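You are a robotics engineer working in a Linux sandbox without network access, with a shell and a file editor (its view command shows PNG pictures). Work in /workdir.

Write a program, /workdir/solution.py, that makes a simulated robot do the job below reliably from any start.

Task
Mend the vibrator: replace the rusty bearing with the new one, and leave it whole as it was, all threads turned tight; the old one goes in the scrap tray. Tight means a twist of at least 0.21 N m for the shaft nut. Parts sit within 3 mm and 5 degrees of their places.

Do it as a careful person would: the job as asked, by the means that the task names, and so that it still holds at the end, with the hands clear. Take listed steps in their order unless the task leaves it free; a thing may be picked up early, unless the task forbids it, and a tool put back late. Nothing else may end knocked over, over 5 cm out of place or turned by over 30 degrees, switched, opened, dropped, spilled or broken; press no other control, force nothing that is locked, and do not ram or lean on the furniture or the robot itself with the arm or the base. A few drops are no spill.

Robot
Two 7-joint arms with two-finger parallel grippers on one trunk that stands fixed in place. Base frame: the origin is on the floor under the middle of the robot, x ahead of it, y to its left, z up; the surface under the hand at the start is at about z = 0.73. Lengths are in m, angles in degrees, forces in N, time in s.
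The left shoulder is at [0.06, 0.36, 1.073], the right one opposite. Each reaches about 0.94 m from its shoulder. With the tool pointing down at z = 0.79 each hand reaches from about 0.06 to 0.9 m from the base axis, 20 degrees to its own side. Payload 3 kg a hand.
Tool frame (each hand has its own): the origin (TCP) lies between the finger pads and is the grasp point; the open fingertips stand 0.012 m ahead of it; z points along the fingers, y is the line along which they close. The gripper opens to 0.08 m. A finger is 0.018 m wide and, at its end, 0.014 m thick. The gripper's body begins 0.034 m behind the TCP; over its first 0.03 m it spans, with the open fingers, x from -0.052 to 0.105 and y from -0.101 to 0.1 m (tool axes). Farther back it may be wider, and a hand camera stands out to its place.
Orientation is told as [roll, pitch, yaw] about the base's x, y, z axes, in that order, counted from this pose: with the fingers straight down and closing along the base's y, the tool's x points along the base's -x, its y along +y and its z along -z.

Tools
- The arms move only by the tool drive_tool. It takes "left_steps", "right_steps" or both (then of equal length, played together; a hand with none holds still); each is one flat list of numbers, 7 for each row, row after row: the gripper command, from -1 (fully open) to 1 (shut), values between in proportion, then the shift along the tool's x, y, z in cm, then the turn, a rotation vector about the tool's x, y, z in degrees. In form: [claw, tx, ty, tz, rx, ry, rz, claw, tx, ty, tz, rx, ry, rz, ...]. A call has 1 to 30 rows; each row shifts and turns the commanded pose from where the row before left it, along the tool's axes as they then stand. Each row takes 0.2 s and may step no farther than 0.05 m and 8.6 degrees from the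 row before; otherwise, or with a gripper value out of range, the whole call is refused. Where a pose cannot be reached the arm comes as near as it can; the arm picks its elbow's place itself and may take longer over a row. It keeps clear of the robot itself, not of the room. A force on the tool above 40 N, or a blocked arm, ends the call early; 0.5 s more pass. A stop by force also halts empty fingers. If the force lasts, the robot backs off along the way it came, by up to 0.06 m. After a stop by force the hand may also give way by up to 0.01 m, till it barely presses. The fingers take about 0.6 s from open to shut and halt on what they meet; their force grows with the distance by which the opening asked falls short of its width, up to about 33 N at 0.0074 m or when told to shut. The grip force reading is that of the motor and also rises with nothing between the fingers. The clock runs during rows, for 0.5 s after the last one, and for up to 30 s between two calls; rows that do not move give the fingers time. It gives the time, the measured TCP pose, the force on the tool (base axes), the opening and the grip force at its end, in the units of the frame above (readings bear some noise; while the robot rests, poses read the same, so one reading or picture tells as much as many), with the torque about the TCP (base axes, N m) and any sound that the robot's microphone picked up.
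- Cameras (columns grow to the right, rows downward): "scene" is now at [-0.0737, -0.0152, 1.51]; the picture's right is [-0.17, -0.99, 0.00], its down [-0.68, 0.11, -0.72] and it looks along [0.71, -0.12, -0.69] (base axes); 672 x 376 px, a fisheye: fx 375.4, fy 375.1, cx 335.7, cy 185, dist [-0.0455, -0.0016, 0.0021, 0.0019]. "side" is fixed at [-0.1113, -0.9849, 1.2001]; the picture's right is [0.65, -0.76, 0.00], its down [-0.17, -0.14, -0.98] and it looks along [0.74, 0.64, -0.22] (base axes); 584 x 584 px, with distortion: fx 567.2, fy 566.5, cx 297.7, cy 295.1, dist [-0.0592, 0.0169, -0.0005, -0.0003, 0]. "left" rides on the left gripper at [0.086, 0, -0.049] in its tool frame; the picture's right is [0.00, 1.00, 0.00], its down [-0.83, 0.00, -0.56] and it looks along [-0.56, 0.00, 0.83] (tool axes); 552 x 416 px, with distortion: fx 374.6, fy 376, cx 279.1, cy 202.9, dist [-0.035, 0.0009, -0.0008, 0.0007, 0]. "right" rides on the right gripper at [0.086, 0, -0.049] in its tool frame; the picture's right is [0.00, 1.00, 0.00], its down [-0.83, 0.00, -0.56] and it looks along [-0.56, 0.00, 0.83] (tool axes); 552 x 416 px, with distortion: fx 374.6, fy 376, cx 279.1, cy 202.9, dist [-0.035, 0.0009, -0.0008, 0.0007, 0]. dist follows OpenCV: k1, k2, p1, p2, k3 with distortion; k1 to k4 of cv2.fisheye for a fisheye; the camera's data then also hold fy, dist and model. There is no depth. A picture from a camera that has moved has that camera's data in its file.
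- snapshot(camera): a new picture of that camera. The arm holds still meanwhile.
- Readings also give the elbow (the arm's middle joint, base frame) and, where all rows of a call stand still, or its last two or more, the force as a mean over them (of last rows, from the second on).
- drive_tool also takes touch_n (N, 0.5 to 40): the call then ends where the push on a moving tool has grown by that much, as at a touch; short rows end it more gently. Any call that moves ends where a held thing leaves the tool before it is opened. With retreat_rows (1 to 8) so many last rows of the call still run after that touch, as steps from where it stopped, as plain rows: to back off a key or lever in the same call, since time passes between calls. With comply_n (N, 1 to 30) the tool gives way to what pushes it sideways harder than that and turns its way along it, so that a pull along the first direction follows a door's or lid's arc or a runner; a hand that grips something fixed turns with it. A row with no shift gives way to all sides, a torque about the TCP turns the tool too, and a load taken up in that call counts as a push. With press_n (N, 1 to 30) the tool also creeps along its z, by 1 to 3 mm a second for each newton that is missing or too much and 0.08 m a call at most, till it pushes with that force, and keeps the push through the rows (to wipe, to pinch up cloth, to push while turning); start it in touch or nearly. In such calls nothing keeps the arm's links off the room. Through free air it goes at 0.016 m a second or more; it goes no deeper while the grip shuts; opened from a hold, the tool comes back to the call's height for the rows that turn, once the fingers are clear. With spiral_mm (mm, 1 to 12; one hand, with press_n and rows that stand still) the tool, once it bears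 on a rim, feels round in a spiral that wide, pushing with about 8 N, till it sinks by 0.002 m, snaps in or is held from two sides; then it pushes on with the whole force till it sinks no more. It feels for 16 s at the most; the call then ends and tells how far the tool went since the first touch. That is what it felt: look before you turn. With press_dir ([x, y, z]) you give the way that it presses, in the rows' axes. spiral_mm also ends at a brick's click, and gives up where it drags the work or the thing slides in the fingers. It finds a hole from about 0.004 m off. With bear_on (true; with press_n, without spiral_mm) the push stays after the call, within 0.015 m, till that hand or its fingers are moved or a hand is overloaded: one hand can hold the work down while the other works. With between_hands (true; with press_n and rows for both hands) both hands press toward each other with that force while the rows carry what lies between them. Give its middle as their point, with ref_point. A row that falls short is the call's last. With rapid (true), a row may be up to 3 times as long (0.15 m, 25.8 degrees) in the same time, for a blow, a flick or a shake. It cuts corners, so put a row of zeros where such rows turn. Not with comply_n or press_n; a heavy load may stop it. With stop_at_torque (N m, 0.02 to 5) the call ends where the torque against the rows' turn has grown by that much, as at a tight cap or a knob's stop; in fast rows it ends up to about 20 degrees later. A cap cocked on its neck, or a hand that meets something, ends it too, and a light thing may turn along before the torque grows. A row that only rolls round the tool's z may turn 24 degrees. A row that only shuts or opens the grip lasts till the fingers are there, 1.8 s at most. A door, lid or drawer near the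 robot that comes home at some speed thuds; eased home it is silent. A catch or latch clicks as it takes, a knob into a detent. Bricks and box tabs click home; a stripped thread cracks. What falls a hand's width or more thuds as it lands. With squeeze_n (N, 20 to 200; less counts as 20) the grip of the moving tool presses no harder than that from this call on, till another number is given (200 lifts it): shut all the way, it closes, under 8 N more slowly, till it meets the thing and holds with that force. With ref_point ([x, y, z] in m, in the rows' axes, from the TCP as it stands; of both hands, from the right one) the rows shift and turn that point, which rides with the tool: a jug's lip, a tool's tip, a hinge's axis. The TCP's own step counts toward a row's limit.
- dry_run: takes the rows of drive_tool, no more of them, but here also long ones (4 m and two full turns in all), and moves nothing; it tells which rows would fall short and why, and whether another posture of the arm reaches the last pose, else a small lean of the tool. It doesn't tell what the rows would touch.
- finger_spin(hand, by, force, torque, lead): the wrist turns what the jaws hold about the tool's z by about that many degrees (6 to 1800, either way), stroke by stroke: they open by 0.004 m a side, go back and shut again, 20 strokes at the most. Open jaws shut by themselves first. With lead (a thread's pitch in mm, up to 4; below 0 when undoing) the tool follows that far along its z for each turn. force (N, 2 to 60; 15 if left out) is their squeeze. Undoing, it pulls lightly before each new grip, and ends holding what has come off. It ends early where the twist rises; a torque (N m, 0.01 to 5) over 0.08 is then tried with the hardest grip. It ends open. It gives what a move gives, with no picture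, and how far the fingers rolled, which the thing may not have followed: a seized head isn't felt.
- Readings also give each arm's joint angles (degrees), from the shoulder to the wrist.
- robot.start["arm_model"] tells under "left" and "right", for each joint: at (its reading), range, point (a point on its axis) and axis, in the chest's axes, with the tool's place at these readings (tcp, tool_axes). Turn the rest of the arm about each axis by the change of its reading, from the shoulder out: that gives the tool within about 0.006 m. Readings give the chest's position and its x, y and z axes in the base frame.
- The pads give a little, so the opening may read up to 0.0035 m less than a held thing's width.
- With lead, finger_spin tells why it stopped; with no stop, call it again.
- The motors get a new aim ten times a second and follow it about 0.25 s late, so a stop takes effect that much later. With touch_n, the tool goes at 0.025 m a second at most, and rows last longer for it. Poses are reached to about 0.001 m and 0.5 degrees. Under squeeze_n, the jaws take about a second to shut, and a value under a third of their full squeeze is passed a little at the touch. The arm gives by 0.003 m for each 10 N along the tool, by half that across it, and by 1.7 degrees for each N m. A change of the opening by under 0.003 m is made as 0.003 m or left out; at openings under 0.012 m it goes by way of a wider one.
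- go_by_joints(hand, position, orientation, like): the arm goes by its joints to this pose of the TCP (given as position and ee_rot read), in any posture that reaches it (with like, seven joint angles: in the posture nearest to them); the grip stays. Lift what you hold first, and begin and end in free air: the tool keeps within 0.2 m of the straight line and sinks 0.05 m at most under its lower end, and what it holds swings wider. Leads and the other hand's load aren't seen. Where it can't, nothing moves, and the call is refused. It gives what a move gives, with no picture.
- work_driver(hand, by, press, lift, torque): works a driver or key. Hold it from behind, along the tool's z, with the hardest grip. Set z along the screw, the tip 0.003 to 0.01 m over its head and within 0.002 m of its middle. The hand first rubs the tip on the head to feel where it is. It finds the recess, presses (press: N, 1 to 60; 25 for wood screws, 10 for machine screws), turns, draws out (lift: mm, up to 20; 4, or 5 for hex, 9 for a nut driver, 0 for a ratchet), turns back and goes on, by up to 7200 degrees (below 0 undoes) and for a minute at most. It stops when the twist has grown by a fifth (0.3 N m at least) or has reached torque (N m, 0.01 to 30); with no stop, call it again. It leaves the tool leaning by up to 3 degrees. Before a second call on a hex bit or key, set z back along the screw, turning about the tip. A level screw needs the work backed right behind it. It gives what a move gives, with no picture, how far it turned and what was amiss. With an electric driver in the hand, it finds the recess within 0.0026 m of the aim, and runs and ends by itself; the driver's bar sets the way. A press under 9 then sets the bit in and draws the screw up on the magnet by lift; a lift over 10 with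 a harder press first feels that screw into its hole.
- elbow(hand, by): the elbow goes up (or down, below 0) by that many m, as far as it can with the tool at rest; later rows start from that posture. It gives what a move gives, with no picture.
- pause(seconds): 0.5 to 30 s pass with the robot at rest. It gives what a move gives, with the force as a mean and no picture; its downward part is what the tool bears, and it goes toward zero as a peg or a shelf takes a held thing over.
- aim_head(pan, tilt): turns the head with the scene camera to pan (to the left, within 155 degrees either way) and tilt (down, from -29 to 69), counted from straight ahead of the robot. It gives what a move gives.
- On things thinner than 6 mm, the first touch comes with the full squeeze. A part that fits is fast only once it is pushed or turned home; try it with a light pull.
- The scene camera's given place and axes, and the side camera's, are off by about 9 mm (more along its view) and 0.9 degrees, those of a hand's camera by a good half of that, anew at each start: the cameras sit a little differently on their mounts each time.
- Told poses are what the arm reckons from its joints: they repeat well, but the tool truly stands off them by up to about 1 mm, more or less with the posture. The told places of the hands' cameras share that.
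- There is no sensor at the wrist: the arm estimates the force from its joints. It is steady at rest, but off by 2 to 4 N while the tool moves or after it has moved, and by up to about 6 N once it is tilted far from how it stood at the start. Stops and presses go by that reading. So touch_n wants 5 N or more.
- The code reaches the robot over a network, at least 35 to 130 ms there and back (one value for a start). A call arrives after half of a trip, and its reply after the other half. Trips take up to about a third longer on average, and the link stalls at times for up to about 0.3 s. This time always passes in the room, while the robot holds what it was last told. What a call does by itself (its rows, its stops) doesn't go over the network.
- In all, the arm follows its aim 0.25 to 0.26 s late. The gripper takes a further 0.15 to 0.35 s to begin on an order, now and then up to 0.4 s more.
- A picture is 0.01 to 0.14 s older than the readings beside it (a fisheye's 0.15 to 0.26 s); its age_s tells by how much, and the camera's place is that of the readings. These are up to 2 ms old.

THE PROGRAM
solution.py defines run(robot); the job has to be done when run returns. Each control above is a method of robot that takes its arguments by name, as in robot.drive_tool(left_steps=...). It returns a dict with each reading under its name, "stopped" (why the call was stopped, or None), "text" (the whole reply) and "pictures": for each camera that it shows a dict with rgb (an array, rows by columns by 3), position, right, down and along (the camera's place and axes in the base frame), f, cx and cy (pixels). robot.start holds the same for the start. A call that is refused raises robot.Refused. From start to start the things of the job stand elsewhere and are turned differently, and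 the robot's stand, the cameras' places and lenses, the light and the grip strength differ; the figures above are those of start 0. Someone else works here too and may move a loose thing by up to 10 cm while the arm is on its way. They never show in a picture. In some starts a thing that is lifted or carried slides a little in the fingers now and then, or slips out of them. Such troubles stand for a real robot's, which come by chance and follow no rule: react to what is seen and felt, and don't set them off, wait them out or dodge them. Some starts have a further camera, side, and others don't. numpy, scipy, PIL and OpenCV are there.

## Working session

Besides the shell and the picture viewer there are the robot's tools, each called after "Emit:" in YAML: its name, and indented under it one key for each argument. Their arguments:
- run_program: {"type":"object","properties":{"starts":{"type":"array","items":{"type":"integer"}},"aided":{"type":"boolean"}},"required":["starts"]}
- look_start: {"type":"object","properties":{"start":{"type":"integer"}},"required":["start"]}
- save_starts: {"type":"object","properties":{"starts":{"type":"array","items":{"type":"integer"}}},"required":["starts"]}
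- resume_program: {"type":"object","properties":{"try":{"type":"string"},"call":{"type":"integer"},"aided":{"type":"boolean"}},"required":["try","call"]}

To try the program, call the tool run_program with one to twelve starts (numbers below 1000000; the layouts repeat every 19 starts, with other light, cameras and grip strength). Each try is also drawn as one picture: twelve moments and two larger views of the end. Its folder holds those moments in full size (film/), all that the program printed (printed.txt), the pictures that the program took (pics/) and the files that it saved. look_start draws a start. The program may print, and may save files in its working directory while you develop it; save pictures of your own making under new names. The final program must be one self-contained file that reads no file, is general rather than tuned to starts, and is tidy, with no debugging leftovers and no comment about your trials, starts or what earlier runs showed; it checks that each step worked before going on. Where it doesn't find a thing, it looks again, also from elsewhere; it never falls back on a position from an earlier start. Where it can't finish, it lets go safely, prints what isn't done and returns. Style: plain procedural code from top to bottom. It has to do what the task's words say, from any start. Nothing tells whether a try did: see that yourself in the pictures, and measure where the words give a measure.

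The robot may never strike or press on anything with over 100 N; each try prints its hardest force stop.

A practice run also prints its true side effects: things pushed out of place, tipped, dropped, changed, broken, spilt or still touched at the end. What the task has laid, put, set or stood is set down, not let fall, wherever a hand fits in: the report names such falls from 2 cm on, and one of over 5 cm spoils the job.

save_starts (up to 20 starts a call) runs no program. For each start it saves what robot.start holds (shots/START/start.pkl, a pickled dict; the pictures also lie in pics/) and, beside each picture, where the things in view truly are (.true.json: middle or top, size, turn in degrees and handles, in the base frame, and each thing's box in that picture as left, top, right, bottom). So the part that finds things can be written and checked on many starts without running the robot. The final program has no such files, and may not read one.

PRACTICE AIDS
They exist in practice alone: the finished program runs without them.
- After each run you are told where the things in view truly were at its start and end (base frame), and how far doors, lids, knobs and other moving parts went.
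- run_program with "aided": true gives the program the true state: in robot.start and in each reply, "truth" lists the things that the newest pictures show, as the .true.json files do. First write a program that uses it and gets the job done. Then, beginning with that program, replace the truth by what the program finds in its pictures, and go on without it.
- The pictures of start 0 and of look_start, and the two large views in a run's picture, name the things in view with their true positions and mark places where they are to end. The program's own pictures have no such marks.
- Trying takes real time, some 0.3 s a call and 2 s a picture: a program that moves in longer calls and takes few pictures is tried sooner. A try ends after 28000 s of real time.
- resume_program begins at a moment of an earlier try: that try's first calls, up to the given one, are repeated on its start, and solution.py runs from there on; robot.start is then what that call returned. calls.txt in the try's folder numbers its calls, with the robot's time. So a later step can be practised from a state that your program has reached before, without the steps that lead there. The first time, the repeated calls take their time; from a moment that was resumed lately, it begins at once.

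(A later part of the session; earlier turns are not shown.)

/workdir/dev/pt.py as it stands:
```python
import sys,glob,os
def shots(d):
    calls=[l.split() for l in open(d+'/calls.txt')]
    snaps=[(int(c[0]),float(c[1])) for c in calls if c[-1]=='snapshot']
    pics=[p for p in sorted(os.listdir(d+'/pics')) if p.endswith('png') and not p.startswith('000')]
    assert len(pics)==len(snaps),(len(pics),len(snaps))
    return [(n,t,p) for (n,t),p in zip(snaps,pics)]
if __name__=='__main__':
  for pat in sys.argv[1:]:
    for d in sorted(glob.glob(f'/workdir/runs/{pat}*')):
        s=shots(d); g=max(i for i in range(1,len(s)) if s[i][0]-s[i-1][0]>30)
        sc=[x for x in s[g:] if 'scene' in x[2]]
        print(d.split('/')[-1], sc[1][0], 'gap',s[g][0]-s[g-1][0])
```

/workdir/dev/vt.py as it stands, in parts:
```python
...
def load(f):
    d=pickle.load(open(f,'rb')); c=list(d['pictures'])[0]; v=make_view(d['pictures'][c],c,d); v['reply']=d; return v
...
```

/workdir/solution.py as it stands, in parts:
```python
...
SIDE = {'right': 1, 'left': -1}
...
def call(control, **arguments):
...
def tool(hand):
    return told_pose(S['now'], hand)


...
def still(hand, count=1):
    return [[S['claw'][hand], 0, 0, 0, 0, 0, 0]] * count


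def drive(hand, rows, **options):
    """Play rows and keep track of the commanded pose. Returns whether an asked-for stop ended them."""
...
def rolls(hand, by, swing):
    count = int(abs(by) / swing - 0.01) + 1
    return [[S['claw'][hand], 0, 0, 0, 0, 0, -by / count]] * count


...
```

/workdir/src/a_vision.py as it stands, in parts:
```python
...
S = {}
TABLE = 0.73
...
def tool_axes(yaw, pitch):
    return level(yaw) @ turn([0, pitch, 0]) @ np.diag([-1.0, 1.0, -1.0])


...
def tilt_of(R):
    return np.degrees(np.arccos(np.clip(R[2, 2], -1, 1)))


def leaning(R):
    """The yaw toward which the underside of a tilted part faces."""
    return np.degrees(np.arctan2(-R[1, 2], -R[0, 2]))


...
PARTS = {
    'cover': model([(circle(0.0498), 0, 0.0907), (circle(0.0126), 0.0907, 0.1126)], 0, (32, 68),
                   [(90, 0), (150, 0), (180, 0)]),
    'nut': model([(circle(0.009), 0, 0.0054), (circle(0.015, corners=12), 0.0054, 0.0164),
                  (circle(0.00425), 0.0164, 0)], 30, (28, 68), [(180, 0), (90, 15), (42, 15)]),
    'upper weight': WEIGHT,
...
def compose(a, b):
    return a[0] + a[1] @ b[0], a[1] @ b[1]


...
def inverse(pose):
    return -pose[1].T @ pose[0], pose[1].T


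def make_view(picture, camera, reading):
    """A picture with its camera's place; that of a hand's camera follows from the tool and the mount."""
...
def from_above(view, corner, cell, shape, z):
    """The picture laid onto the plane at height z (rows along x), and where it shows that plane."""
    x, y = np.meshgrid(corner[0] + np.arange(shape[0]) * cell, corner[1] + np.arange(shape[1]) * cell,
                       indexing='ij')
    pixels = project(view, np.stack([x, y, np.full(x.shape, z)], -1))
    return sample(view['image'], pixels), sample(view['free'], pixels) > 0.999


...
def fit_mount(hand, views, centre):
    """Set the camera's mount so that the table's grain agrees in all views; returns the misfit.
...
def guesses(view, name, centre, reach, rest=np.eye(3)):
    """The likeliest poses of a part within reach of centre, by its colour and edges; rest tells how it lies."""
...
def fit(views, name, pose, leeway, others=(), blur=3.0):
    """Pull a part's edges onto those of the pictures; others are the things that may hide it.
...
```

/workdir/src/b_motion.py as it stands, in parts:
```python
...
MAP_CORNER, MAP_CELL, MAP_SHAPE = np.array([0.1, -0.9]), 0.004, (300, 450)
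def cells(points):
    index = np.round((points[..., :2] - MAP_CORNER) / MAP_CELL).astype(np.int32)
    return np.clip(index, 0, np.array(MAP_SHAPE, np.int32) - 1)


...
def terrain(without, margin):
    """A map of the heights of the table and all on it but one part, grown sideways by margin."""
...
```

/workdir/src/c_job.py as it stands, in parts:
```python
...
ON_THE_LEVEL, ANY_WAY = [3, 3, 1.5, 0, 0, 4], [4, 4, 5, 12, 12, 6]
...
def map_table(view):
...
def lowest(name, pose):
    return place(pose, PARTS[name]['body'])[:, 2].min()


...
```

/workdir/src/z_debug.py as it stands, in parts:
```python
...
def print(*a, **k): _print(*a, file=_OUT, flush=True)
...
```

```bash
cd /workdir; cp dev/final_v7.py solution.py; for d in runs/03[3-7]_*; do echo -n "$(basename $d) "; grep -h "^WEIGHT" $d/trace.txt | sed 's/WEIGHT//' | tr '\n' ' '; echo; done | grep '\[' | cut -c1-200
```

```text
035_start173  [3.8 3. ] [-87.0, -86.0]  [-1.8 -2.3] [-93.0, -92.0] 
035_start176  [3.1 3.5] [-86.0, -87.0]  [-2.7 -2.5] [-92.0, -93.0] 
035_start181  [3.8 3.8] [-86.0, -86.0]  [-3.7 -3.5] [-94.0, -94.0] 
035_start211  [3.6 3.8] [-86.0, -86.0]  [-2.2 -2. ] [-92.0, -92.0] 
035_start212  [3.2 3.3] [-87.0, -87.0]  [-3.6 -3.9] [-94.0, -94.0] 
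036_start204  [3.3 3.8] [-87.0, -87.0]  [-4.3 -4. ] [-94.0, -94.0] 
036_start213  [3.3 3.2] [-87.0, -86.0]  [-4.3 -4.7] [-95.0, -94.0]  [-1.5 -1.2] [-91.0, -91.0] 
036_start214  [3.2 3.3] [-87.0, -86.0]  [-1.9 -1.9] [-92.0, -92.0] 
036_start215  [3.4 3.6] [-86.0, -86.0]  [-0.8 -0.7] [-91.0, -91.0] 
036_start216  [1.8 2.8] [-87.0, -88.0]  [-3.7 -2.8] [-93.0, -94.0] 
036_start217  [3.3 3.7] [-86.0, -86.0]  [-3.3 -3.1] [-93.0, -93.0] 
036_start218  [3.3 3.7] [-86.0, -86.0]  [-3.3 -3.2] [-93.0, -93.0] 
036_start219  [3.  3.4] [-86.0, -87.0]  [-3.5 -3.3] [-93.0, -93.0] 
036_start220  [3.4 3.7] [-86.0, -87.0]  [-2.4 -2. ] [-92.0, -92.0] 
036_start221  [3. 3.] [-87.0, -87.0]  [-1.8 -1.7] [-92.0, -92.0] 
036_start222  [2.9 3.1] [-87.0, -87.0]  [-3.5 -3.1] [-93.0, -93.0] 
036_start223  [3.2 3.8] [-86.0, -86.0]  [-2.3 -1.7] [-92.0, -92.0] 
037_start224  [3.1 4.2] [-86.0, -86.0]  [-2.1 -1.3] [-91.0, -92.0] 
037_start225  [3.4 3.7] [-86.0, -86.0]  [-4.1 -3.9] [-94.0, -94.0] 
037_start226  [4.3 4.6] [-86.0, -86.0]  [-0.6 -0.3] [-91.0, -91.0] 
037_start227  [3.3 3.7] [-86.0, -86.0]  [-3.3 -3. ] [-93.0, -93.0] 
037_start228  [4.1 4.1] [-86.0, -86.0]  [-1.6 -1.7] [-92.0, -91.0] 
037_start229  [3.2 3.5] [-86.0, -87.0]  [-1.9 -1.8] [-92.0, -92.0] 
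037_start230  [3.5 3.6] [-86.0, -86.0]  [-2.9 -3. ] [-93.0, -93.0] 
037_start231  [3.1 3.1] [-87.0, -87.0]  [-3.  -3.1] [-93.0, -93.0] 
037_start232  [3.6 3.9] [-86.0, -86.0]  [-2.6 -2.5] [-93.0, -93.0] 
037_start233  [3.3 3.5] [-87.0, -86.0]  [-2.9 -3.1] [-93.0, -93.0] 
037_start234  [3.5 5.2] [-85.0, -86.0]  [0.8 2.4] [-88.0, -89.0] 
037_start235  [3.5 3.8] [-86.0, -86.0]  [-1.6 -1.6] [-92.0, -91.0] 
```

```bash
cd /workdir; md5sum solution.py dev/final_v7.py
```

```text
54c092b39aeb242d0d9116fd93eb1a18  solution.py
54c092b39aeb242d0d9116fd93eb1a18  dev/final_v7.py
```

Emit:
run_program:
  starts: [3012,3013,3014,3015,3016,3026,3027,3028,3029,3030,3031,3032]

```text
start 3012: the program ran to its end; ended at 722 s after 395 calls; force stops 0; side effects: none; picture: runs/047_start3012/film.png
truly, at the start (base frame, m): new bearing middle [0.689, 0.102, 0.74], turned 103.0 degrees; weight cover middle [0.68, -0.05, 0.867], turned -90.0 degrees; scrap tray top [0.835, 0.18, 0.734], turned -73.0 degrees; scrap tray middle [0.835, 0.18, 0.745], turned -73.0 degrees
truly, at the end (base frame, m): new bearing middle [0.68, -0.049, 0.827], turned 90.0 degrees; weight cover middle [0.68, -0.05, 0.867], turned -89.0 degrees; rusty bearing middle [0.826, 0.193, 0.744], turned -38.0 degrees; scrap tray top [0.835, 0.18, 0.734], turned -73.0 degrees
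The vibrator is mended.

start 3013: the program ran to its end; ended at 1189 s after 653 calls; force stops 0; side effects: none; picture: runs/047_start3013/film.png
truly, at the start (base frame, m): new bearing middle [0.611, 0.043, 0.74], turned 107.0 degrees; weight cover middle [0.68, -0.15, 0.867], turned -90.0 degrees; scrap tray top [0.822, 0.12, 0.734], turned -110.0 degrees
truly, at the end (base frame, m): new bearing middle [0.68, -0.149, 0.827], turned 90.0 degrees; weight cover middle [0.68, -0.15, 0.867], turned -90.0 degrees; rusty bearing middle [0.816, 0.116, 0.744], turned -94.0 degrees; scrap tray top [0.822, 0.12, 0.734], turned -110.0 degrees
The vibrator is mended.

start 3014: the program ran to its end; ended at 701 s after 366 calls; force stops 0; side effects: none; picture: runs/047_start3014/film.png
truly, at the start (base frame, m): new bearing middle [0.619, 0.14, 0.74], turned -24.0 degrees; weight cover middle [0.73, 0.0, 0.867], turned -90.0 degrees; scrap tray top [0.903, 0.248, 0.734], turned -109.0 degrees
truly, at the end (base frame, m): new bearing middle [0.73, 0.0, 0.827], turned 90.0 degrees; weight cover middle [0.73, 0.0, 0.867], turned -89.0 degrees; rusty bearing middle [0.888, 0.246, 0.744], turned -95.0 degrees; scrap tray top [0.903, 0.248, 0.734], turned -109.0 degrees
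The vibrator is mended.

start 3015: the program ran to its end; ended at 783 s after 400 calls; force stops 1, the hardest at 40 N; side effects: none; picture: runs/047_start3015/film.png
truly, at the start (base frame, m): new bearing middle [0.526, -0.157, 0.74], turned 171.0 degrees; weight cover middle [0.68, -0.1, 0.867], turned -90.0 degrees; scrap tray top [0.756, 0.135, 0.734], turned 8.0 degrees
truly, at the end (base frame, m): new bearing middle [0.68, -0.099, 0.827], turned 90.0 degrees; weight cover middle [0.68, -0.1, 0.867], turned -89.0 degrees; rusty bearing middle [0.752, 0.13, 0.744], turned -123.0 degrees; scrap tray top [0.756, 0.135, 0.734], turned 8.0 degrees
Trouble with the nut: stopped in row 16 (right hand): the force on the tool passed its limit at 40 N (the readings are from after the stop).
Trouble with the old bearing: the fingers missed the old bearing.
The vibrator is mended.

start 3016: the program ran to its end; ended at 1015 s after 574 calls; force stops 0; side effects: none; picture: runs/047_start3016/film.png
truly, at the start (base frame, m): new bearing middle [0.626, 0.087, 0.74], turned -18.0 degrees; weight cover middle [0.73, -0.15, 0.867], turned -90.0 degrees; scrap tray top [0.78, 0.068, 0.734], turned -89.0 degrees
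truly, at the end (base frame, m): new bearing middle [0.73, -0.149, 0.827], turned -90.0 degrees; weight cover middle [0.73, -0.15, 0.867], turned -90.0 degrees; rusty bearing middle [0.774, 0.062, 0.744], turned -42.0 degrees; scrap tray top [0.78, 0.068, 0.734], turned -89.0 degrees
Trouble with the nut: the nut is not in its place.
Trouble with the nut: the nut is not in its place.
The vibrator is mended.

start 3026: the program ran to its end; ended at 901 s after 408 calls; force stops 0; side effects: none; picture: runs/047_start3026/film.png
truly, at the start (base frame, m): new bearing middle [0.58, -0.027, 0.74], turned 153.0 degrees; weight cover middle [0.68, -0.2, 0.867], turned -90.0 degrees; scrap tray top [0.765, 0.1, 0.734], turned -102.0 degrees; scrap tray middle [0.765, 0.1, 0.745], turned -102.0 degrees
truly, at the end (base frame, m): new bearing middle [0.68, -0.2, 0.827], turned 90.0 degrees; weight cover middle [0.68, -0.2, 0.867], turned -89.0 degrees; rusty bearing middle [0.771, 0.094, 0.744], turned -140.0 degrees; scrap tray top [0.765, 0.1, 0.734], turned -102.0 degrees
Trouble with the spacer: stopped in row 20 (right hand): the held thing left the tool.
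Trouble with the spacer: stopped in row 8 (right hand): the held thing left the tool.
Trouble with the spacer: stopped in row 6 (right hand): the held thing left the tool.
The vibrator is mended.

start 3027: the program ran to its end; ended at 1052 s after 416 calls; force stops 0; side effects: none; picture: runs/047_start3027/film.png
truly, at the start (base frame, m): new bearing middle [0.553, 0.088, 0.74], turned -109.0 degrees; weight cover middle [0.68, -0.1, 0.867], turned -90.0 degrees; scrap tray top [0.917, 0.103, 0.734], turned -51.0 degrees
truly, at the end (base frame, m): new bearing middle [0.681, -0.1, 0.827], turned -90.0 degrees; half-moon weight middle [0.529, -0.262, 0.736], turned -90.0 degrees; half-moon weight middle [0.41, -0.259, 0.736], turned -99.0 degrees; shaft nut middle [0.425, -0.081, 0.738], turned -84.0 degrees; weight cover middle [0.499, -0.459, 0.786], turned -90.0 degrees; rusty bearing middle [0.902, 0.119, 0.744], turned 91.0 degrees; scrap tray top [0.917, 0.103, 0.734], turned -51.0 degrees
Trouble with the nut: stopped in row 16 (right hand): the held thing left the tool.
Trouble with the spacer: stopped in row 15 (right hand): the held thing left the tool.
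Trouble with the old bearing: stopped in row 18 (left hand): the held thing left the tool.
Trouble with the old bearing: the left arm fell short.
Trouble with the new bearing: stopped in row 4 (right hand): the held thing left the tool.
Trouble with the spacer: stopped in row 8 (right hand): the held thing left the tool.
Giving up: no hand can get at the spacer. Not done: put on (spacer), put on (lower weight), put on (upper weight), true up (upper weight), put on (nut), true up (nut), put on (cover).

start 3028: the program ran to its end; ended at 694 s after 363 calls; force stops 0; side effects: none; picture: runs/047_start3028/film.png
truly, at the start (base frame, m): new bearing middle [0.594, -0.046, 0.74], turned 163.0 degrees; weight cover middle [0.78, -0.1, 0.867], turned -90.0 degrees; scrap tray top [0.726, 0.136, 0.734], turned -43.0 degrees; scrap tray middle [0.726, 0.136, 0.745], turned -43.0 degrees
truly, at the end (base frame, m): new bearing middle [0.781, -0.1, 0.827], turned 90.0 degrees; weight cover middle [0.78, -0.1, 0.867], turned -89.0 degrees; rusty bearing middle [0.729, 0.129, 0.744], turned -89.0 degrees; scrap tray top [0.726, 0.136, 0.734], turned -43.0 degrees
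The vibrator is mended.

start 3029: the program ran to its end; ended at 816 s after 415 calls; force stops 0; side effects: none; picture: runs/047_start3029/film.png
truly, at the start (base frame, m): new bearing middle [0.528, 0.04, 0.74], turned 17.0 degrees; weight cover middle [0.68, -0.1, 0.867], turned -90.0 degrees; scrap tray top [0.842, 0.034, 0.734], turned -70.0 degrees
truly, at the end (base frame, m): new bearing middle [0.68, -0.099, 0.827], turned 90.0 degrees; weight cover middle [0.68, -0.1, 0.867], turned -89.0 degrees; rusty bearing middle [0.836, 0.038, 0.744], turned -104.0 degrees; scrap tray top [0.842, 0.034, 0.734], turned -70.0 degrees
Trouble with the old bearing: the fingers missed the old bearing.
The vibrator is mended.

start 3030: the program ran to its end; ended at 682 s after 354 calls; force stops 0; side effects: none; picture: runs/047_start3030/film.png
truly, at the start (base frame, m): new bearing middle [0.472, 0.048, 0.74], turned 107.0 degrees; weight cover middle [0.68, -0.05, 0.867], turned -90.0 degrees; scrap tray top [0.75, 0.217, 0.734], turned -65.0 degrees; scrap tray middle [0.75, 0.217, 0.745], turned -65.0 degrees
truly, at the end (base frame, m): new bearing middle [0.681, -0.05, 0.827], turned 90.0 degrees; weight cover middle [0.68, -0.05, 0.867], turned -89.0 degrees; rusty bearing middle [0.756, 0.213, 0.744], turned -27.0 degrees; scrap tray top [0.75, 0.217, 0.734], turned -65.0 degrees
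The vibrator is mended.

start 3031: the program ran to its end; ended at 703 s after 362 calls; force stops 0; side effects: none; picture: runs/047_start3031/film.png
truly, at the start (base frame, m): new bearing middle [0.689, 0.102, 0.74], turned 103.0 degrees; weight cover middle [0.68, -0.05, 0.867], turned -90.0 degrees; scrap tray top [0.835, 0.18, 0.734], turned -73.0 degrees
truly, at the end (base frame, m): new bearing middle [0.68, -0.049, 0.827], turned 90.0 degrees; weight cover middle [0.68, -0.05, 0.867], turned -90.0 degrees; rusty bearing middle [0.825, 0.192, 0.744], turned -18.0 degrees; scrap tray top [0.835, 0.18, 0.734], turned -73.0 degrees
The vibrator is mended.

start 3032: the program ran to its end; ended at 811 s after 425 calls; force stops 0; side effects: none; picture: runs/047_start3032/film.png
truly, at the start (base frame, m): new bearing middle [0.611, 0.043, 0.74], turned 107.0 degrees; weight cover middle [0.68, -0.15, 0.867], turned -90.0 degrees; scrap tray top [0.822, 0.12, 0.734], turned -110.0 degrees
truly, at the end (base frame, m): new bearing middle [0.68, -0.149, 0.827], turned 90.0 degrees; weight cover middle [0.68, -0.15, 0.867], turned -90.0 degrees; rusty bearing middle [0.817, 0.115, 0.744], turned -94.0 degrees; scrap tray top [0.822, 0.12, 0.734], turned -110.0 degrees
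The vibrator is mended.
```

```bash
cd /workdir; python - <<'E'
import sys; sys.path.insert(0,'/workdir/dev')
from pt import shots
s=shots('/workdir/runs/047_start3027')
print([(n,round(t),p[:-4]) for n,t,p in s[-75:]])
E
```

```text
[(198, 412, '234_right'), (200, 416, '236_right'), (202, 419, '238_right'), (203, 449, '239_scene'), (205, 454, '241_right'), (212, 466, '248_right'), (216, 474, '253_right'), (217, 474, '254_scene'), (222, 487, '259_right'), (226, 498, '263_right'), (231, 509, '269_right'), (232, 510, '270_scene'), (235, 522, '273_left'), (237, 524, '275_left'), (239, 527, '277_left'), (242, 536, '280_left'), (252, 558, '291_left'), (254, 560, '293_left'), (256, 562, '295_left'), (257, 573, '296_scene'), (259, 576, '298_left'), (261, 578, '300_left'), (263, 581, '302_left'), (265, 587, '304_left'), (275, 610, '315_left'), (280, 621, '320_left'), (282, 626, '322_left'), (284, 631, '324_left'), (286, 633, '326_left'), (287, 643, '327_scene'), (289, 649, '329_left'), (291, 651, '331_left'), (293, 654, '333_left'), (296, 663, '336_left'), (304, 679, '345_left'), (309, 691, '350_left'), (311, 696, '352_left'), (313, 699, '354_left'), (315, 702, '356_left'), (316, 703, '357_scene'), (319, 714, '360_right'), (325, 723, '366_right'), (329, 730, '370_right'), (331, 734, '372_right'), (341, 754, '383_right'), (343, 757, '385_right'), (345, 759, '387_right'), (346, 767, '388_scene'), (348, 771, '390_right'), (354, 781, '396_right'), (361, 794, '403_right'), (362, 794, '404_scene'), (364, 797, '406_right'), (372, 814, '414_right'), (374, 816, '416_right'), (376, 819, '418_right'), (378, 854, '421_right'), (380, 857, '423_right'), (382, 859, '425_right'), (384, 873, '427_right'), (386, 876, '429_right'), (388, 878, '431_right'), (390, 891, '433_right'), (392, 893, '435_right'),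 (394, 896, '437_right'), (396, 931, '440_right'), (398, 933, '442_right'), (400, 936, '444_right'), (402, 969, '446_right'), (404, 972, '448_right'), (406, 974, '450_right'), (408, 1010, '453_right'), (410, 1012, '455_right'), (412, 1015, '457_right'), (413, 1045, '458_scene')]
```

View /workdir/runs/047_start3027/film.png

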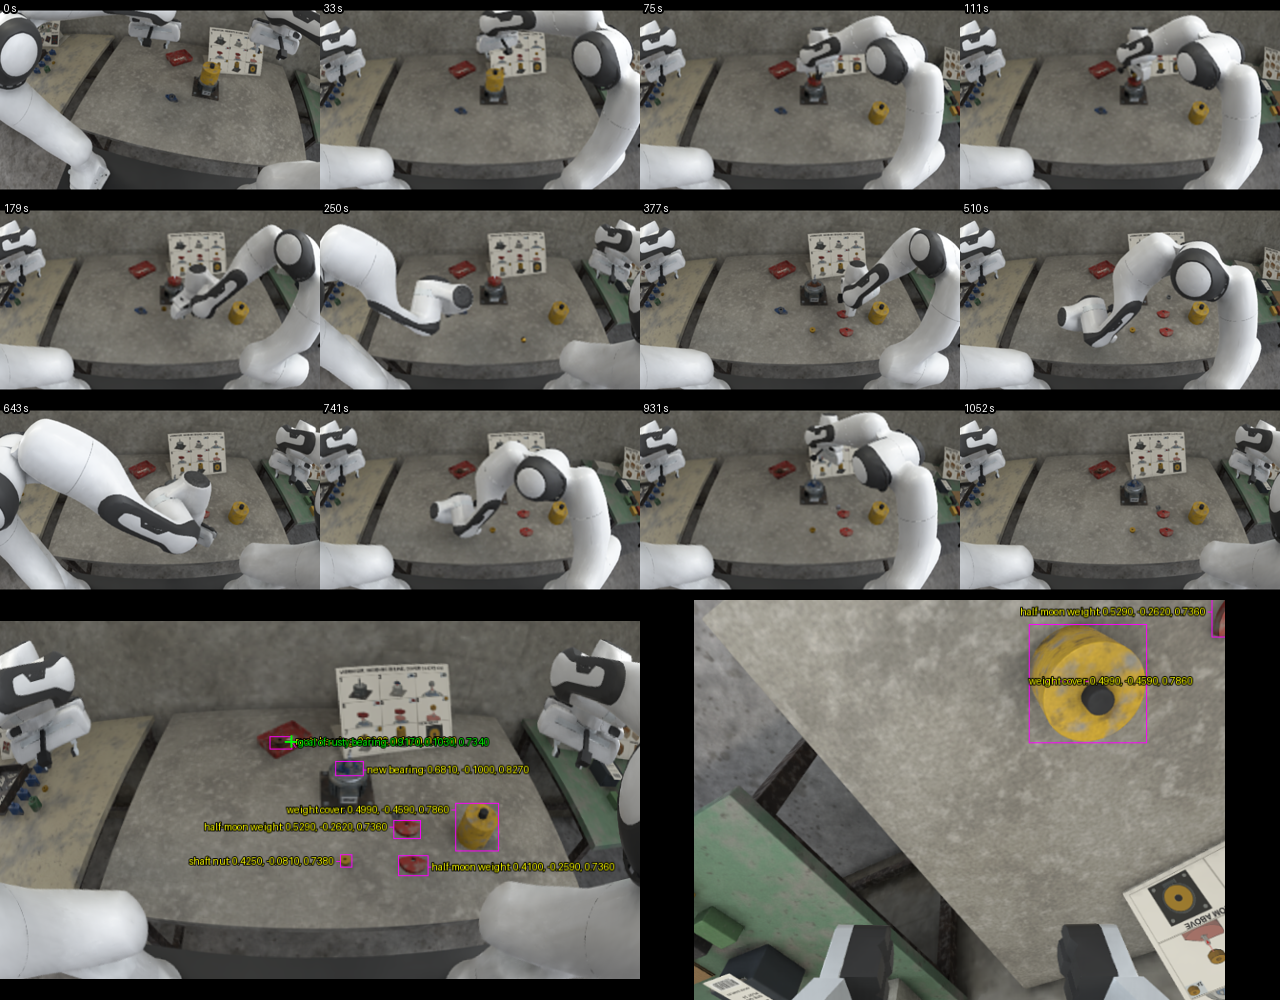

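```bash
cd /workdir; cat > dev/mm.py <<'E'
import sys
from PIL import Image, ImageDraw
d=sys.argv[1]; names=sys.argv[2:]
W,H=(414,312) if len(names)<=9 else (318,240); C=3 if len(names)<=9 else 4
im=Image.new('RGB',(W*C,H*((len(names)+C-1)//C)))
import glob
for i,n in enumerate(names):
    f=Image.open(glob.glob(f'/workdir/runs/{d}/pics/{n}_*.png')[0]).convert('RGB').resize((W,H),Image.LANCZOS); ImageDraw.Draw(f).text((4,4),n,fill=(255,255,0)); im.paste(f,(i%C*W,i//C*H))
im.save('/workdir/dev/m.png')
E
python dev/mm.py 047_start3027 406 414 416 418 421 423 425 433 435 453 455 457
```

```text
(no output)
```

View /workdir/dev/m.png

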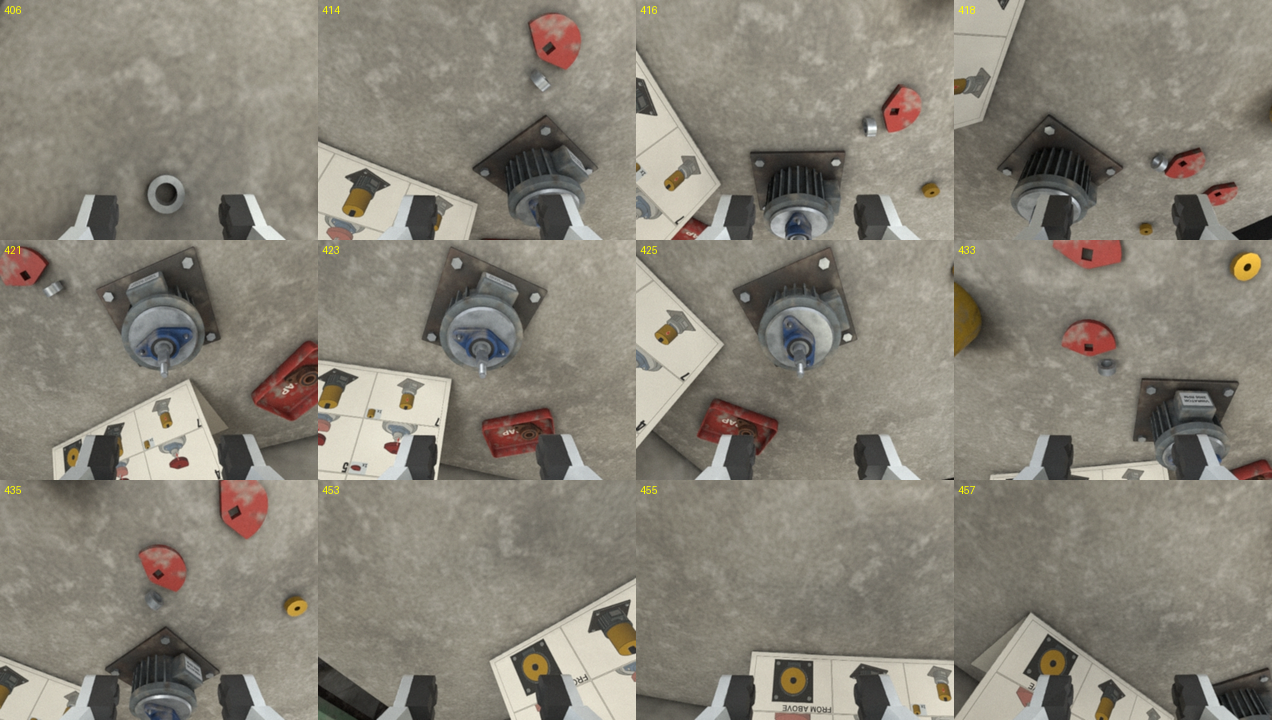

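```bash
cd /workdir; cat > dev/off.py <<'E'
import json, glob, os, pickle, sys
from PIL import Image
exec(open('/workdir/src/a_vision.py').read()+open('/workdir/src/b_motion.py').read()+open('/workdir/src/c_job.py').read())
np.set_printoptions(precision=3, suppress=True, linewidth=200)
def picture(d, n):
    f = glob.glob(f'/workdir/runs/{d}/pics/{n:03d}_*.png')[0] if n else None
    p = json.load(open(f[:-3]+'json')); p['rgb'] = np.array(Image.open(f).convert('RGB'))
    return p, f.split('_')[-1][:-4]
a = np.arctan2(0.5621, 0.8271)
NOM = (np.array([0.086, 0, -0.049]), np.array([[0, 1, 0], [-np.cos(a), 0, -np.sin(a)], [-np.sin(a), 0, np.cos(a)]]).T)
def view_of(d, n, opening=0.08):
    p, cam = picture(d, n); reading = {}
    if cam != 'scene':
        u, _, v = np.linalg.svd(np.array([p['right'], p['down'], p['along']]).T)
        pos, R = compose((np.array(p['position']), u @ v), inverse(NOM))
        e = Rotation.from_matrix(R @ tool_axes(0, 0).T).as_euler('xyz', degrees=True)
        reading = {cam + '_position': pos, cam + '_ee_rot': e, cam + '_opening': opening}
    return make_view(p, cam, reading)
def setup(d, hand, axis):
    S.clear(); S.update({'now': {'chest position': [0, 0, 1.073]}, 'claw': {'left': -1, 'right': -1}, 'hand': hand, 'mount': {}, 'white': {}, 'leaflet': np.zeros(MAP_SHAPE, np.float32),
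              'motor yaws': [180], 'at': {}, 'home': {}, 'held': {}, 'heard': [], 'stack': [], 'axis': np.array(axis)})
    ns = [int(os.path.basename(f)[:3]) for f in sorted(glob.glob(f'/workdir/runs/{d}/pics/*_{hand}.png'))][1:7]
    views = [view_of(d, n) for n in ns]
    v = views[0]; centre = v['eye'] + v['axes'][:, 2] * (TABLE - v['eye'][2]) / v['axes'][2, 2]
    print('mount misfit', fit_mount(hand, views, centre))
    S['white'][hand] = np.median(np.vstack([v['image'][v['free'] > 0][::20] for v in views]), axis=0)
    sc = view_of(d, [int(os.path.basename(f)[:3]) for f in sorted(glob.glob(f'/workdir/runs/{d}/pics/*_scene.png'))][1])
    image, seen = from_above(sc, (0.45, -0.35), MAP_CELL, (100, 140), TABLE); S['white']['scene'] = np.median(image[seen], axis=0)
    map_table(sc)
def aim_of(views):
    v = views[1]; return v['eye'] + v['axes'][:, 2] * (TABLE - v['eye'][2]) / v['axes'][2, 2]
def fmt(pose): return f"{(pose[0] * 1000).round(1).tolist()} lean {leaning(pose[1]):.0f} tilt {tilt_of(pose[1]):.1f}"
E
cat > dev/o1.py <<'E'
exec(open('/workdir/dev/off.py').read())
d='047_start3027'; setup(d,'right',[0.68,-0.1,0.81]); name='spacer'
for ns in ([414,416,418],[433,435,437],[440,442,444],[446,448,450],[453,455,457]):
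    views=[view_of(d,n,0.051) for n in ns]; centre=aim_of(views); print(ns, centre)
    starts=[(g,s,k) for k,view in enumerate(views) for rest in [np.eye(3),*PARTS[name]['toppled']] for g,s in guesses(view,name,centre,0.17,rest)]
    fits=[(fit(views,name,g,ANY_WAY,[],blur=6),g,s,k) for g,s,k in starts]
    for (pose,q),g,s,k in sorted(fits,key=lambda r:-r[0][1])[:3]: print('  best',fmt(pose),round(q,2))
    for (pose,q),g,s,k in fits:
        if np.linalg.norm(g[0][:2]-[0.575,-0.245])<0.03: print('    near',k,fmt(g),round(s,2),'->',fmt(pose),round(q,2))
E
time python dev/o1.py
```

```text
mount misfit 5.221722848260113e-05
[414, 416, 418] [ 0.681 -0.246  0.73 ]
  best [663.6, -114.0, 750.2] lean -15 tilt 84.5 0.45
  best [680.3, -115.3, 746.5] lean -170 tilt 93.7 0.43
  best [651.4, -130.8, 740.8] lean -158 tilt 84.7 0.38
    near 0 [574.8, -232.8, 730.0] lean -180 tilt 0.0 0.48 -> [573.6, -237.5, 737.8] lean 172 tilt 18.3 0.29
    near 1 [568.2, -236.6, 730.0] lean -180 tilt 0.0 0.56 -> [567.3, -234.8, 732.6] lean -128 tilt 20.8 0.3
    near 1 [566.9, -230.1, 730.0] lean -180 tilt 0.0 0.53 -> [565.8, -233.8, 733.3] lean -111 tilt 26.7 0.25
[433, 435, 437] [ 0.568 -0.226  0.73 ]
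  best [608.7, -89.4, 749.0] lean 179 tilt 48.2 0.45
  best [602.2, -54.6, 732.3] lean 178 tilt 68.2 0.43
  best [682.3, -121.5, 750.1] lean 126 tilt 93.5 0.4
    near 0 [558.4, -237.3, 736.3] lean -156 tilt 27.0 0.58 -> [562.0, -234.4, 728.9] lean 177 tilt 29.0 0.23
[440, 442, 444] [ 0.782 -0.224  0.73 ]
  best [747.3, -167.6, 730.1] lean -51 tilt 28.5 0.36
  best [899.8, -324.5, 747.8] lean 41 tilt 92.2 0.3
  best [899.6, -324.3, 748.0] lean 41 tilt 92.3 0.3
[446, 448, 450] [ 0.57  -0.468  0.73 ]
  best [523.4, -303.1, 732.4] lean -115 tilt 42.6 0.6
  best [527.9, -303.3, 730.8] lean -114 tilt 42.9 0.54
  best [432.7, -384.5, 727.4] lean 121 tilt 12.6 0.18
[453, 455, 457] [ 0.784 -0.467  0.73 ]
  best [900.4, -418.8, 728.6] lean -167 tilt 45.6 0.76
  best [894.1, -416.9, 734.0] lean -167 tilt 45.4 0.76
  best [906.4, -453.0, 729.9] lean -167 tilt 45.3 0.73
real	4m6.573s
user	6m26.757s
sys	0m49.798s
```

```bash
cd /workdir; cat > dev/o2.py <<'E'
exec(open('/workdir/dev/off.py').read())
d='047_start3027'; setup(d,'right',[0.68,-0.1,0.81]); name='spacer'
print('leaflet at fp', [terrain(name,m)[tuple(cells(np.array([0.9,-0.419,0])))] for m in (0,0.01,0.02,0.03)])
for ns in ([414,416,418],[433,435,437]):
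    views=[view_of(d,n,0.051) for n in ns]; centre=aim_of(views)
    rest=PARTS[name]['toppled'][0]
    for view in views:
        print('  wide',[(g[0][:2].round(3).tolist(),round(s,2)) for g,s in guesses(view,name,centre,0.17,rest)])
        for g,s in guesses(view,name,np.array([0.572,-0.235,TABLE]),0.025,rest)[:2]:
            pose,q=fit(views,name,g,ANY_WAY,[],blur=6); print('    near',fmt(g),round(s,2),'->',fmt(pose),round(q,2), round(lowest(name,pose),4), [round(fit([v],name,pose,[.1,.1,.1,.1,.1,.1])[1],2) for v in views])
E
time python dev/o2.py
```

```text
mount misfit 5.221722848260113e-05
leaflet at fp [np.float32(0.73), np.float32(1.0), np.float32(1.0), np.float32(1.0)]
  wide [([0.667, -0.11], np.float64(0.78)), ([0.705, -0.14], np.float64(0.78)), ([0.702, -0.145], np.float64(0.77)), ([0.707, -0.136], np.float64(0.76))]
    near [578.4, -237.4, 744.0] lean -0 tilt 90.0 0.63 -> [578.6, -234.6, 743.0] lean 4 tilt 89.4 0.55 0.729 [0.45, 0.57, 0.57]
    near [567.1, -237.4, 744.0] lean -180 tilt 90.0 0.62 -> [566.7, -235.4, 743.1] lean -176 tilt 90.5 0.56 0.729 [0.45, 0.57, 0.54]
  wide [([0.679, -0.125], np.float64(0.93)), ([0.679, -0.12], np.float64(0.93)), ([0.679, -0.13], np.float64(0.92)), ([0.682, -0.111], np.float64(0.92))]
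    near [553.3, -247.5, 744.0] lean -150 tilt 90.0 0.74 -> [550.3, -240.6, 740.9] lean -155 tilt 90.5 0.29 0.7269 [0.3, 0.33, 0.28]
    near [579.6, -234.9, 744.0] lean 6 tilt 90.0 0.71 -> [578.6, -234.6, 743.0] lean 4 tilt 89.3 0.56 0.729 [0.45, 0.57, 0.57]
  wide [([0.65, -0.126], np.float64(0.83)), ([0.652, -0.13], np.float64(0.82)), ([0.655, -0.134], np.float64(0.81)), ([0.659, -0.14], np.float64(0.81))]
    near [567.1, -236.1, 744.0] lean -174 tilt 90.0 0.66 -> [566.7, -235.4, 743.1] lean -176 tilt 90.7 0.56 0.729 [0.45, 0.57, 0.57]
    near [579.6, -234.9, 744.0] lean 6 tilt 90.0 0.66 -> [578.6, -234.6, 743.0] lean 4 tilt 89.3 0.56 0.729 [0.45, 0.57, 0.57]
  wide [([0.687, -0.134], np.float64(0.78)), ([0.681, -0.136], np.float64(0.78)), ([0.673, -0.139], np.float64(0.75)), ([0.666, -0.141], np.float64(0.73))]
    near [577.1, -234.9, 744.0] lean 6 tilt 90.0 0.64 -> [578.9, -235.5, 742.5] lean 2 tilt 91.1 0.56 0.7283 [0.56, 0.45, 0.7]
    near [565.8, -236.1, 744.0] lean -180 tilt 90.0 0.63 -> [567.0, -235.8, 742.1] lean -178 tilt 89.0 0.58 0.7281 [0.56, 0.46, 0.71]
  wide [([0.69, -0.112], np.float64(0.78)), ([0.685, -0.117], np.float64(0.78)), ([0.678, -0.124], np.float64(0.78)), ([0.681, -0.121], np.float64(0.77))]
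    near [565.8, -236.2, 744.0] lean -174 tilt 90.0 0.62 -> [567.0, -235.8, 742.1] lean -178 tilt 89.0 0.58 0.7281 [0.58, 0.46, 0.71]
    near [578.3, -234.9, 744.0] lean 6 tilt 90.0 0.6 -> [578.9, -235.5, 742.5] lean 2 tilt 91.1 0.57 0.7283 [0.56, 0.46, 0.7]
  wide [([0.599, -0.07], np.float64(0.86)), ([0.599, -0.075], np.float64(0.85)), ([0.599, -0.065], np.float64(0.84)), ([0.599, -0.08], np.float64(0.83))]
    near [567.1, -237.4, 744.0] lean -180 tilt 90.0 0.79 -> [567.0, -235.8, 742.1] lean -178 tilt 89.0 0.58 0.7281 [0.56, 0.45, 0.71]
    near [579.7, -237.4, 744.0] lean -0 tilt 90.0 0.76 -> [579.0, -235.5, 742.4] lean 2 tilt 91.0 0.56 0.7282 [0.56, 0.46, 0.7]
real	0m44.939s
user	1m14.831s
sys	0m9.237s
```

```bash
cd /workdir; wc -l dev/redo.py dev/vt.py dev/lg.py; cat dev/lg.py dev/redo.py; grep -c "== search" runs/0[23]*/trace.txt | grep -v ":0" | wc -l; grep -h "== search" runs/0[23]*/trace.txt | awk '{print $3,$4}' | sed 's/,.*//' | sort | uniq -c; du -sh runs; df -h /workdir | tail -1
```

```text
   7 dev/redo.py
  27 dev/vt.py
  20 dev/lg.py
  54 total
exec(open('/workdir/dev/vt.py').read())
import glob,os
def logs(run):
    d=f'/workdir/runs/{run}'
    L=pickle.load(open(d+'/log.pkl','rb'))
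    P=sorted(p for p in glob.glob(d+'/pics/*.png') if not os.path.basename(p).startswith('000_'))
    P=sorted(P,key=lambda p:int(os.path.basename(p).split('_')[0]))
    assert len(P)>=len(L),(len(P),len(L))
    P=P[-len(L):] if len(P)>len(L) else P
    for e,p in zip(L,P):
        assert e['camera'] in p,(e['camera'],p)
        e['file']=p
    return {e['n']:e for e in L}
def view_of(e):
    S['mount']=dict(e['mount']); S['white'].update(e['white']); S['at']=dict(e['at']); S['stack']=list(e['stack']); S['axis']=e['axis']; S['held']=dict(e['held'])
    return make_view(dict(e['picture'],rgb=np.array(Image.open(e['file']).convert('RGB'))),e['camera'],e['now'])
SEAT={'cover': 0.080, 'nut': 0.143, 'upper weight': 0.131, 'lower weight': 0.119, 'spacer': 0.107,'old bearing': 0.087, 'new bearing': 0.087}
def others_of(name):
    if name not in S['stack'] or name=='cover': return []
    return [(o,S['at'][o]) for o in S['stack'] if SEAT[o]>SEAT[name] and o in S['at']]+[('shaft',(np.r_[S['axis'][:2],.817],np.eye(3)))]

_wt = weights_turned
_CNT = [0]
def weights_turned():
    out = _wt(); _CNT[0] += 1
    if _CNT[0] in (1, 3): print('FORCED REDO'); return out + 9
    return out
70
    138 ['cover'
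     37 ['lower weight'
    131 ['new bearing'
    133 ['nut'
    142 ['old bearing'
     24 ['spacer'
     50 ['tray'
     36 ['upper weight'
5.3G	runs
/dev/vda        252G  6.8G   75G   9% /
```

```bash
cd /workdir; python - <<'E'
import sys; sys.path.insert(0,'/workdir/dev')
from pt import shots
s=shots('/workdir/runs/047_start3016')
print([(n,round(t),p[:-4]) for n,t,p in s[-42:]])
E
```

```text
[(221, 420, '256_scene'), (223, 425, '258_right'), (230, 437, '265_right'), (237, 447, '273_right'), (238, 447, '274_scene'), (240, 451, '276_right'), (247, 462, '283_right'), (255, 472, '292_right'), (256, 473, '293_scene'), (258, 476, '295_right'), (259, 476, '296_scene'), (261, 482, '298_right'), (268, 494, '305_right'), (294, 530, '332_right'), (297, 536, '336_right'), (299, 539, '338_right'), (301, 541, '340_right'), (302, 548, '341_scene'), (303, 548, '342_scene'), (306, 553, '345_right'), (315, 574, '354_right'), (319, 581, '359_right'), (322, 589, '362_right'), (328, 600, '368_right'), (419, 724, '463_right'), (424, 737, '468_right'), (426, 740, '470_right'), (428, 742, '472_right'), (429, 748, '473_scene'), (430, 749, '474_scene'), (436, 757, '480_right'), (447, 779, '491_right'), (451, 786, '495_right'), (453, 793, '498_right'), (459, 804, '504_right'), (552, 973, '600_right'), (553, 973, '601_scene'), (555, 975, '603_right'), (556, 975, '604_scene'), (558, 980, '606_right'), (565, 993, '613_right'), (573, 1010, '621_right')]
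```

```bash
cd /workdir; python dev/mm.py 047_start3016 305 332 345 368 463 480 504 600 603; sed -n '269,293p;405,418p' runs/047_start3016/calls.txt | awk '{printf "%s:%s ", $1,$2}'
```

```text
269:494.8 270:495.7 271:496.7 272:498.9 273:500.2 274:503.6 275:504.5 276:505.5 277:506.8 278:508.2 279:511.4 280:512.7 281:514.1 282:515.4 283:516.8 284:518.1 285:519.5 286:521.0 287:522.3 288:523.7 289:525.0 290:526.4 291:527.7 292:529.1 293:530.0 405:706.4 406:707.7 407:709.1 408:710.4 409:711.8 410:713.1 411:714.5 412:715.8 413:717.1 414:718.5 415:719.9 416:721.2 417:723.3 418:724.2 
```

View /workdir/dev/m.png

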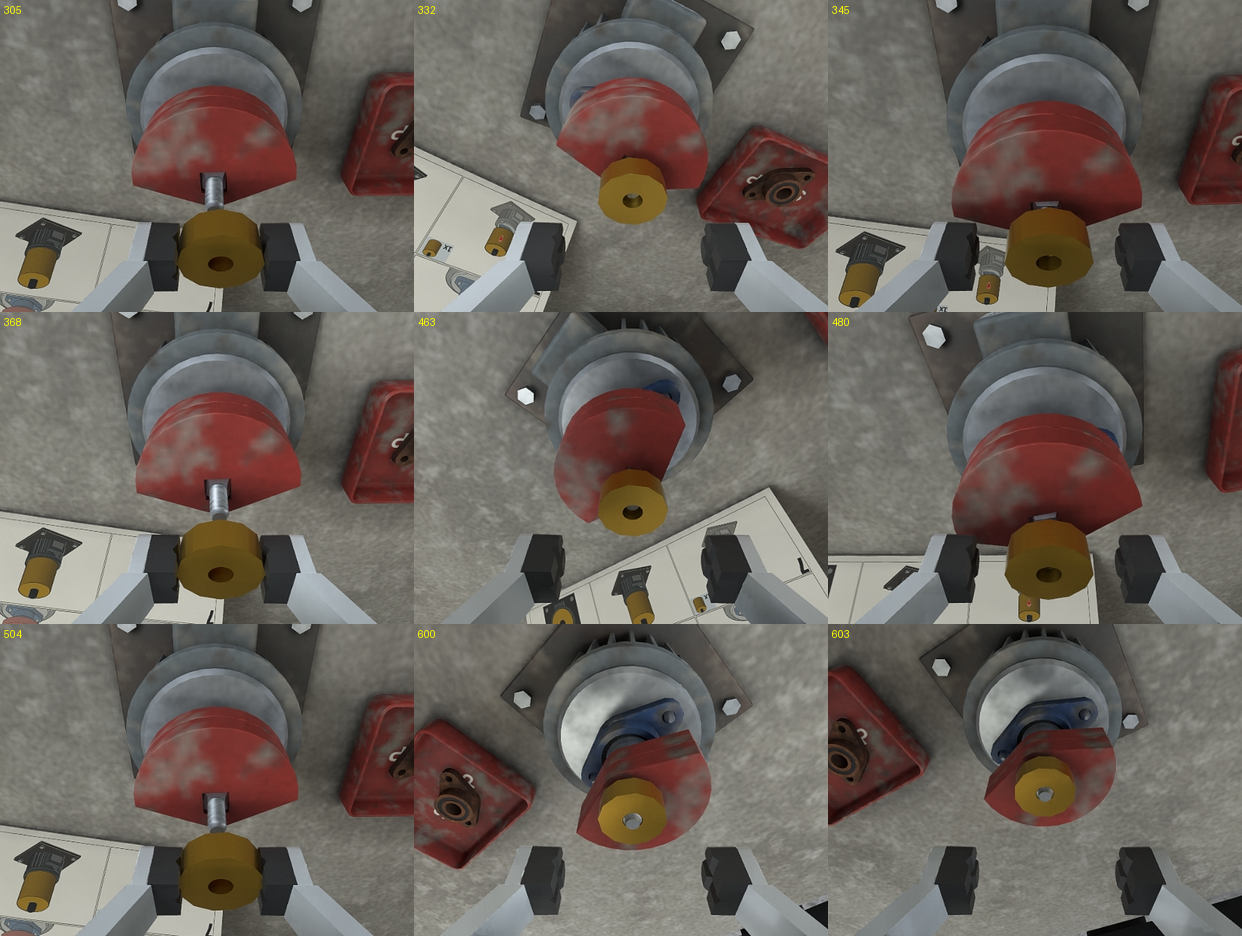

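```bash
cd /workdir; cat > dev/probe2.py <<'E'


def run(robot):
    S.clear()
    S.update({'robot': robot, 'now': dict(robot.start), 'claw': {'left': -1, 'right': 1}, 'hand': 'right',
              'mount': {}, 'white': {}, 'leaflet': np.zeros(MAP_SHAPE, np.float32),
              'motor yaws': [], 'at': {}, 'home': {}, 'held': {}, 'heard': [], 'stack': []})
    S['aim'] = {hand: tool(hand) for hand in SIDE}
    hand = 'right'
    def show():
        n = S['now']; t = [t for t in call('snapshot', camera=hand)['truth'] if 'nut' in t['name']][0]
        print(n[hand + '_position'], n[hand + '_ee_rot'], 'F', n[hand + '_wrist_force'], 'M', n[hand + '_moment'], n[hand + '_opening'], n[hand + '_gripper_force'], '|', t['centre'], t['yaw'], t.get('tilt'))
    show()
    for k in range(16):
        drive(hand, rolls(hand, -3, 3) + still(hand, 3)); show()
E
cat dev/final_v7.py dev/probe2.py > solution.py
```

```text
(no output)
```

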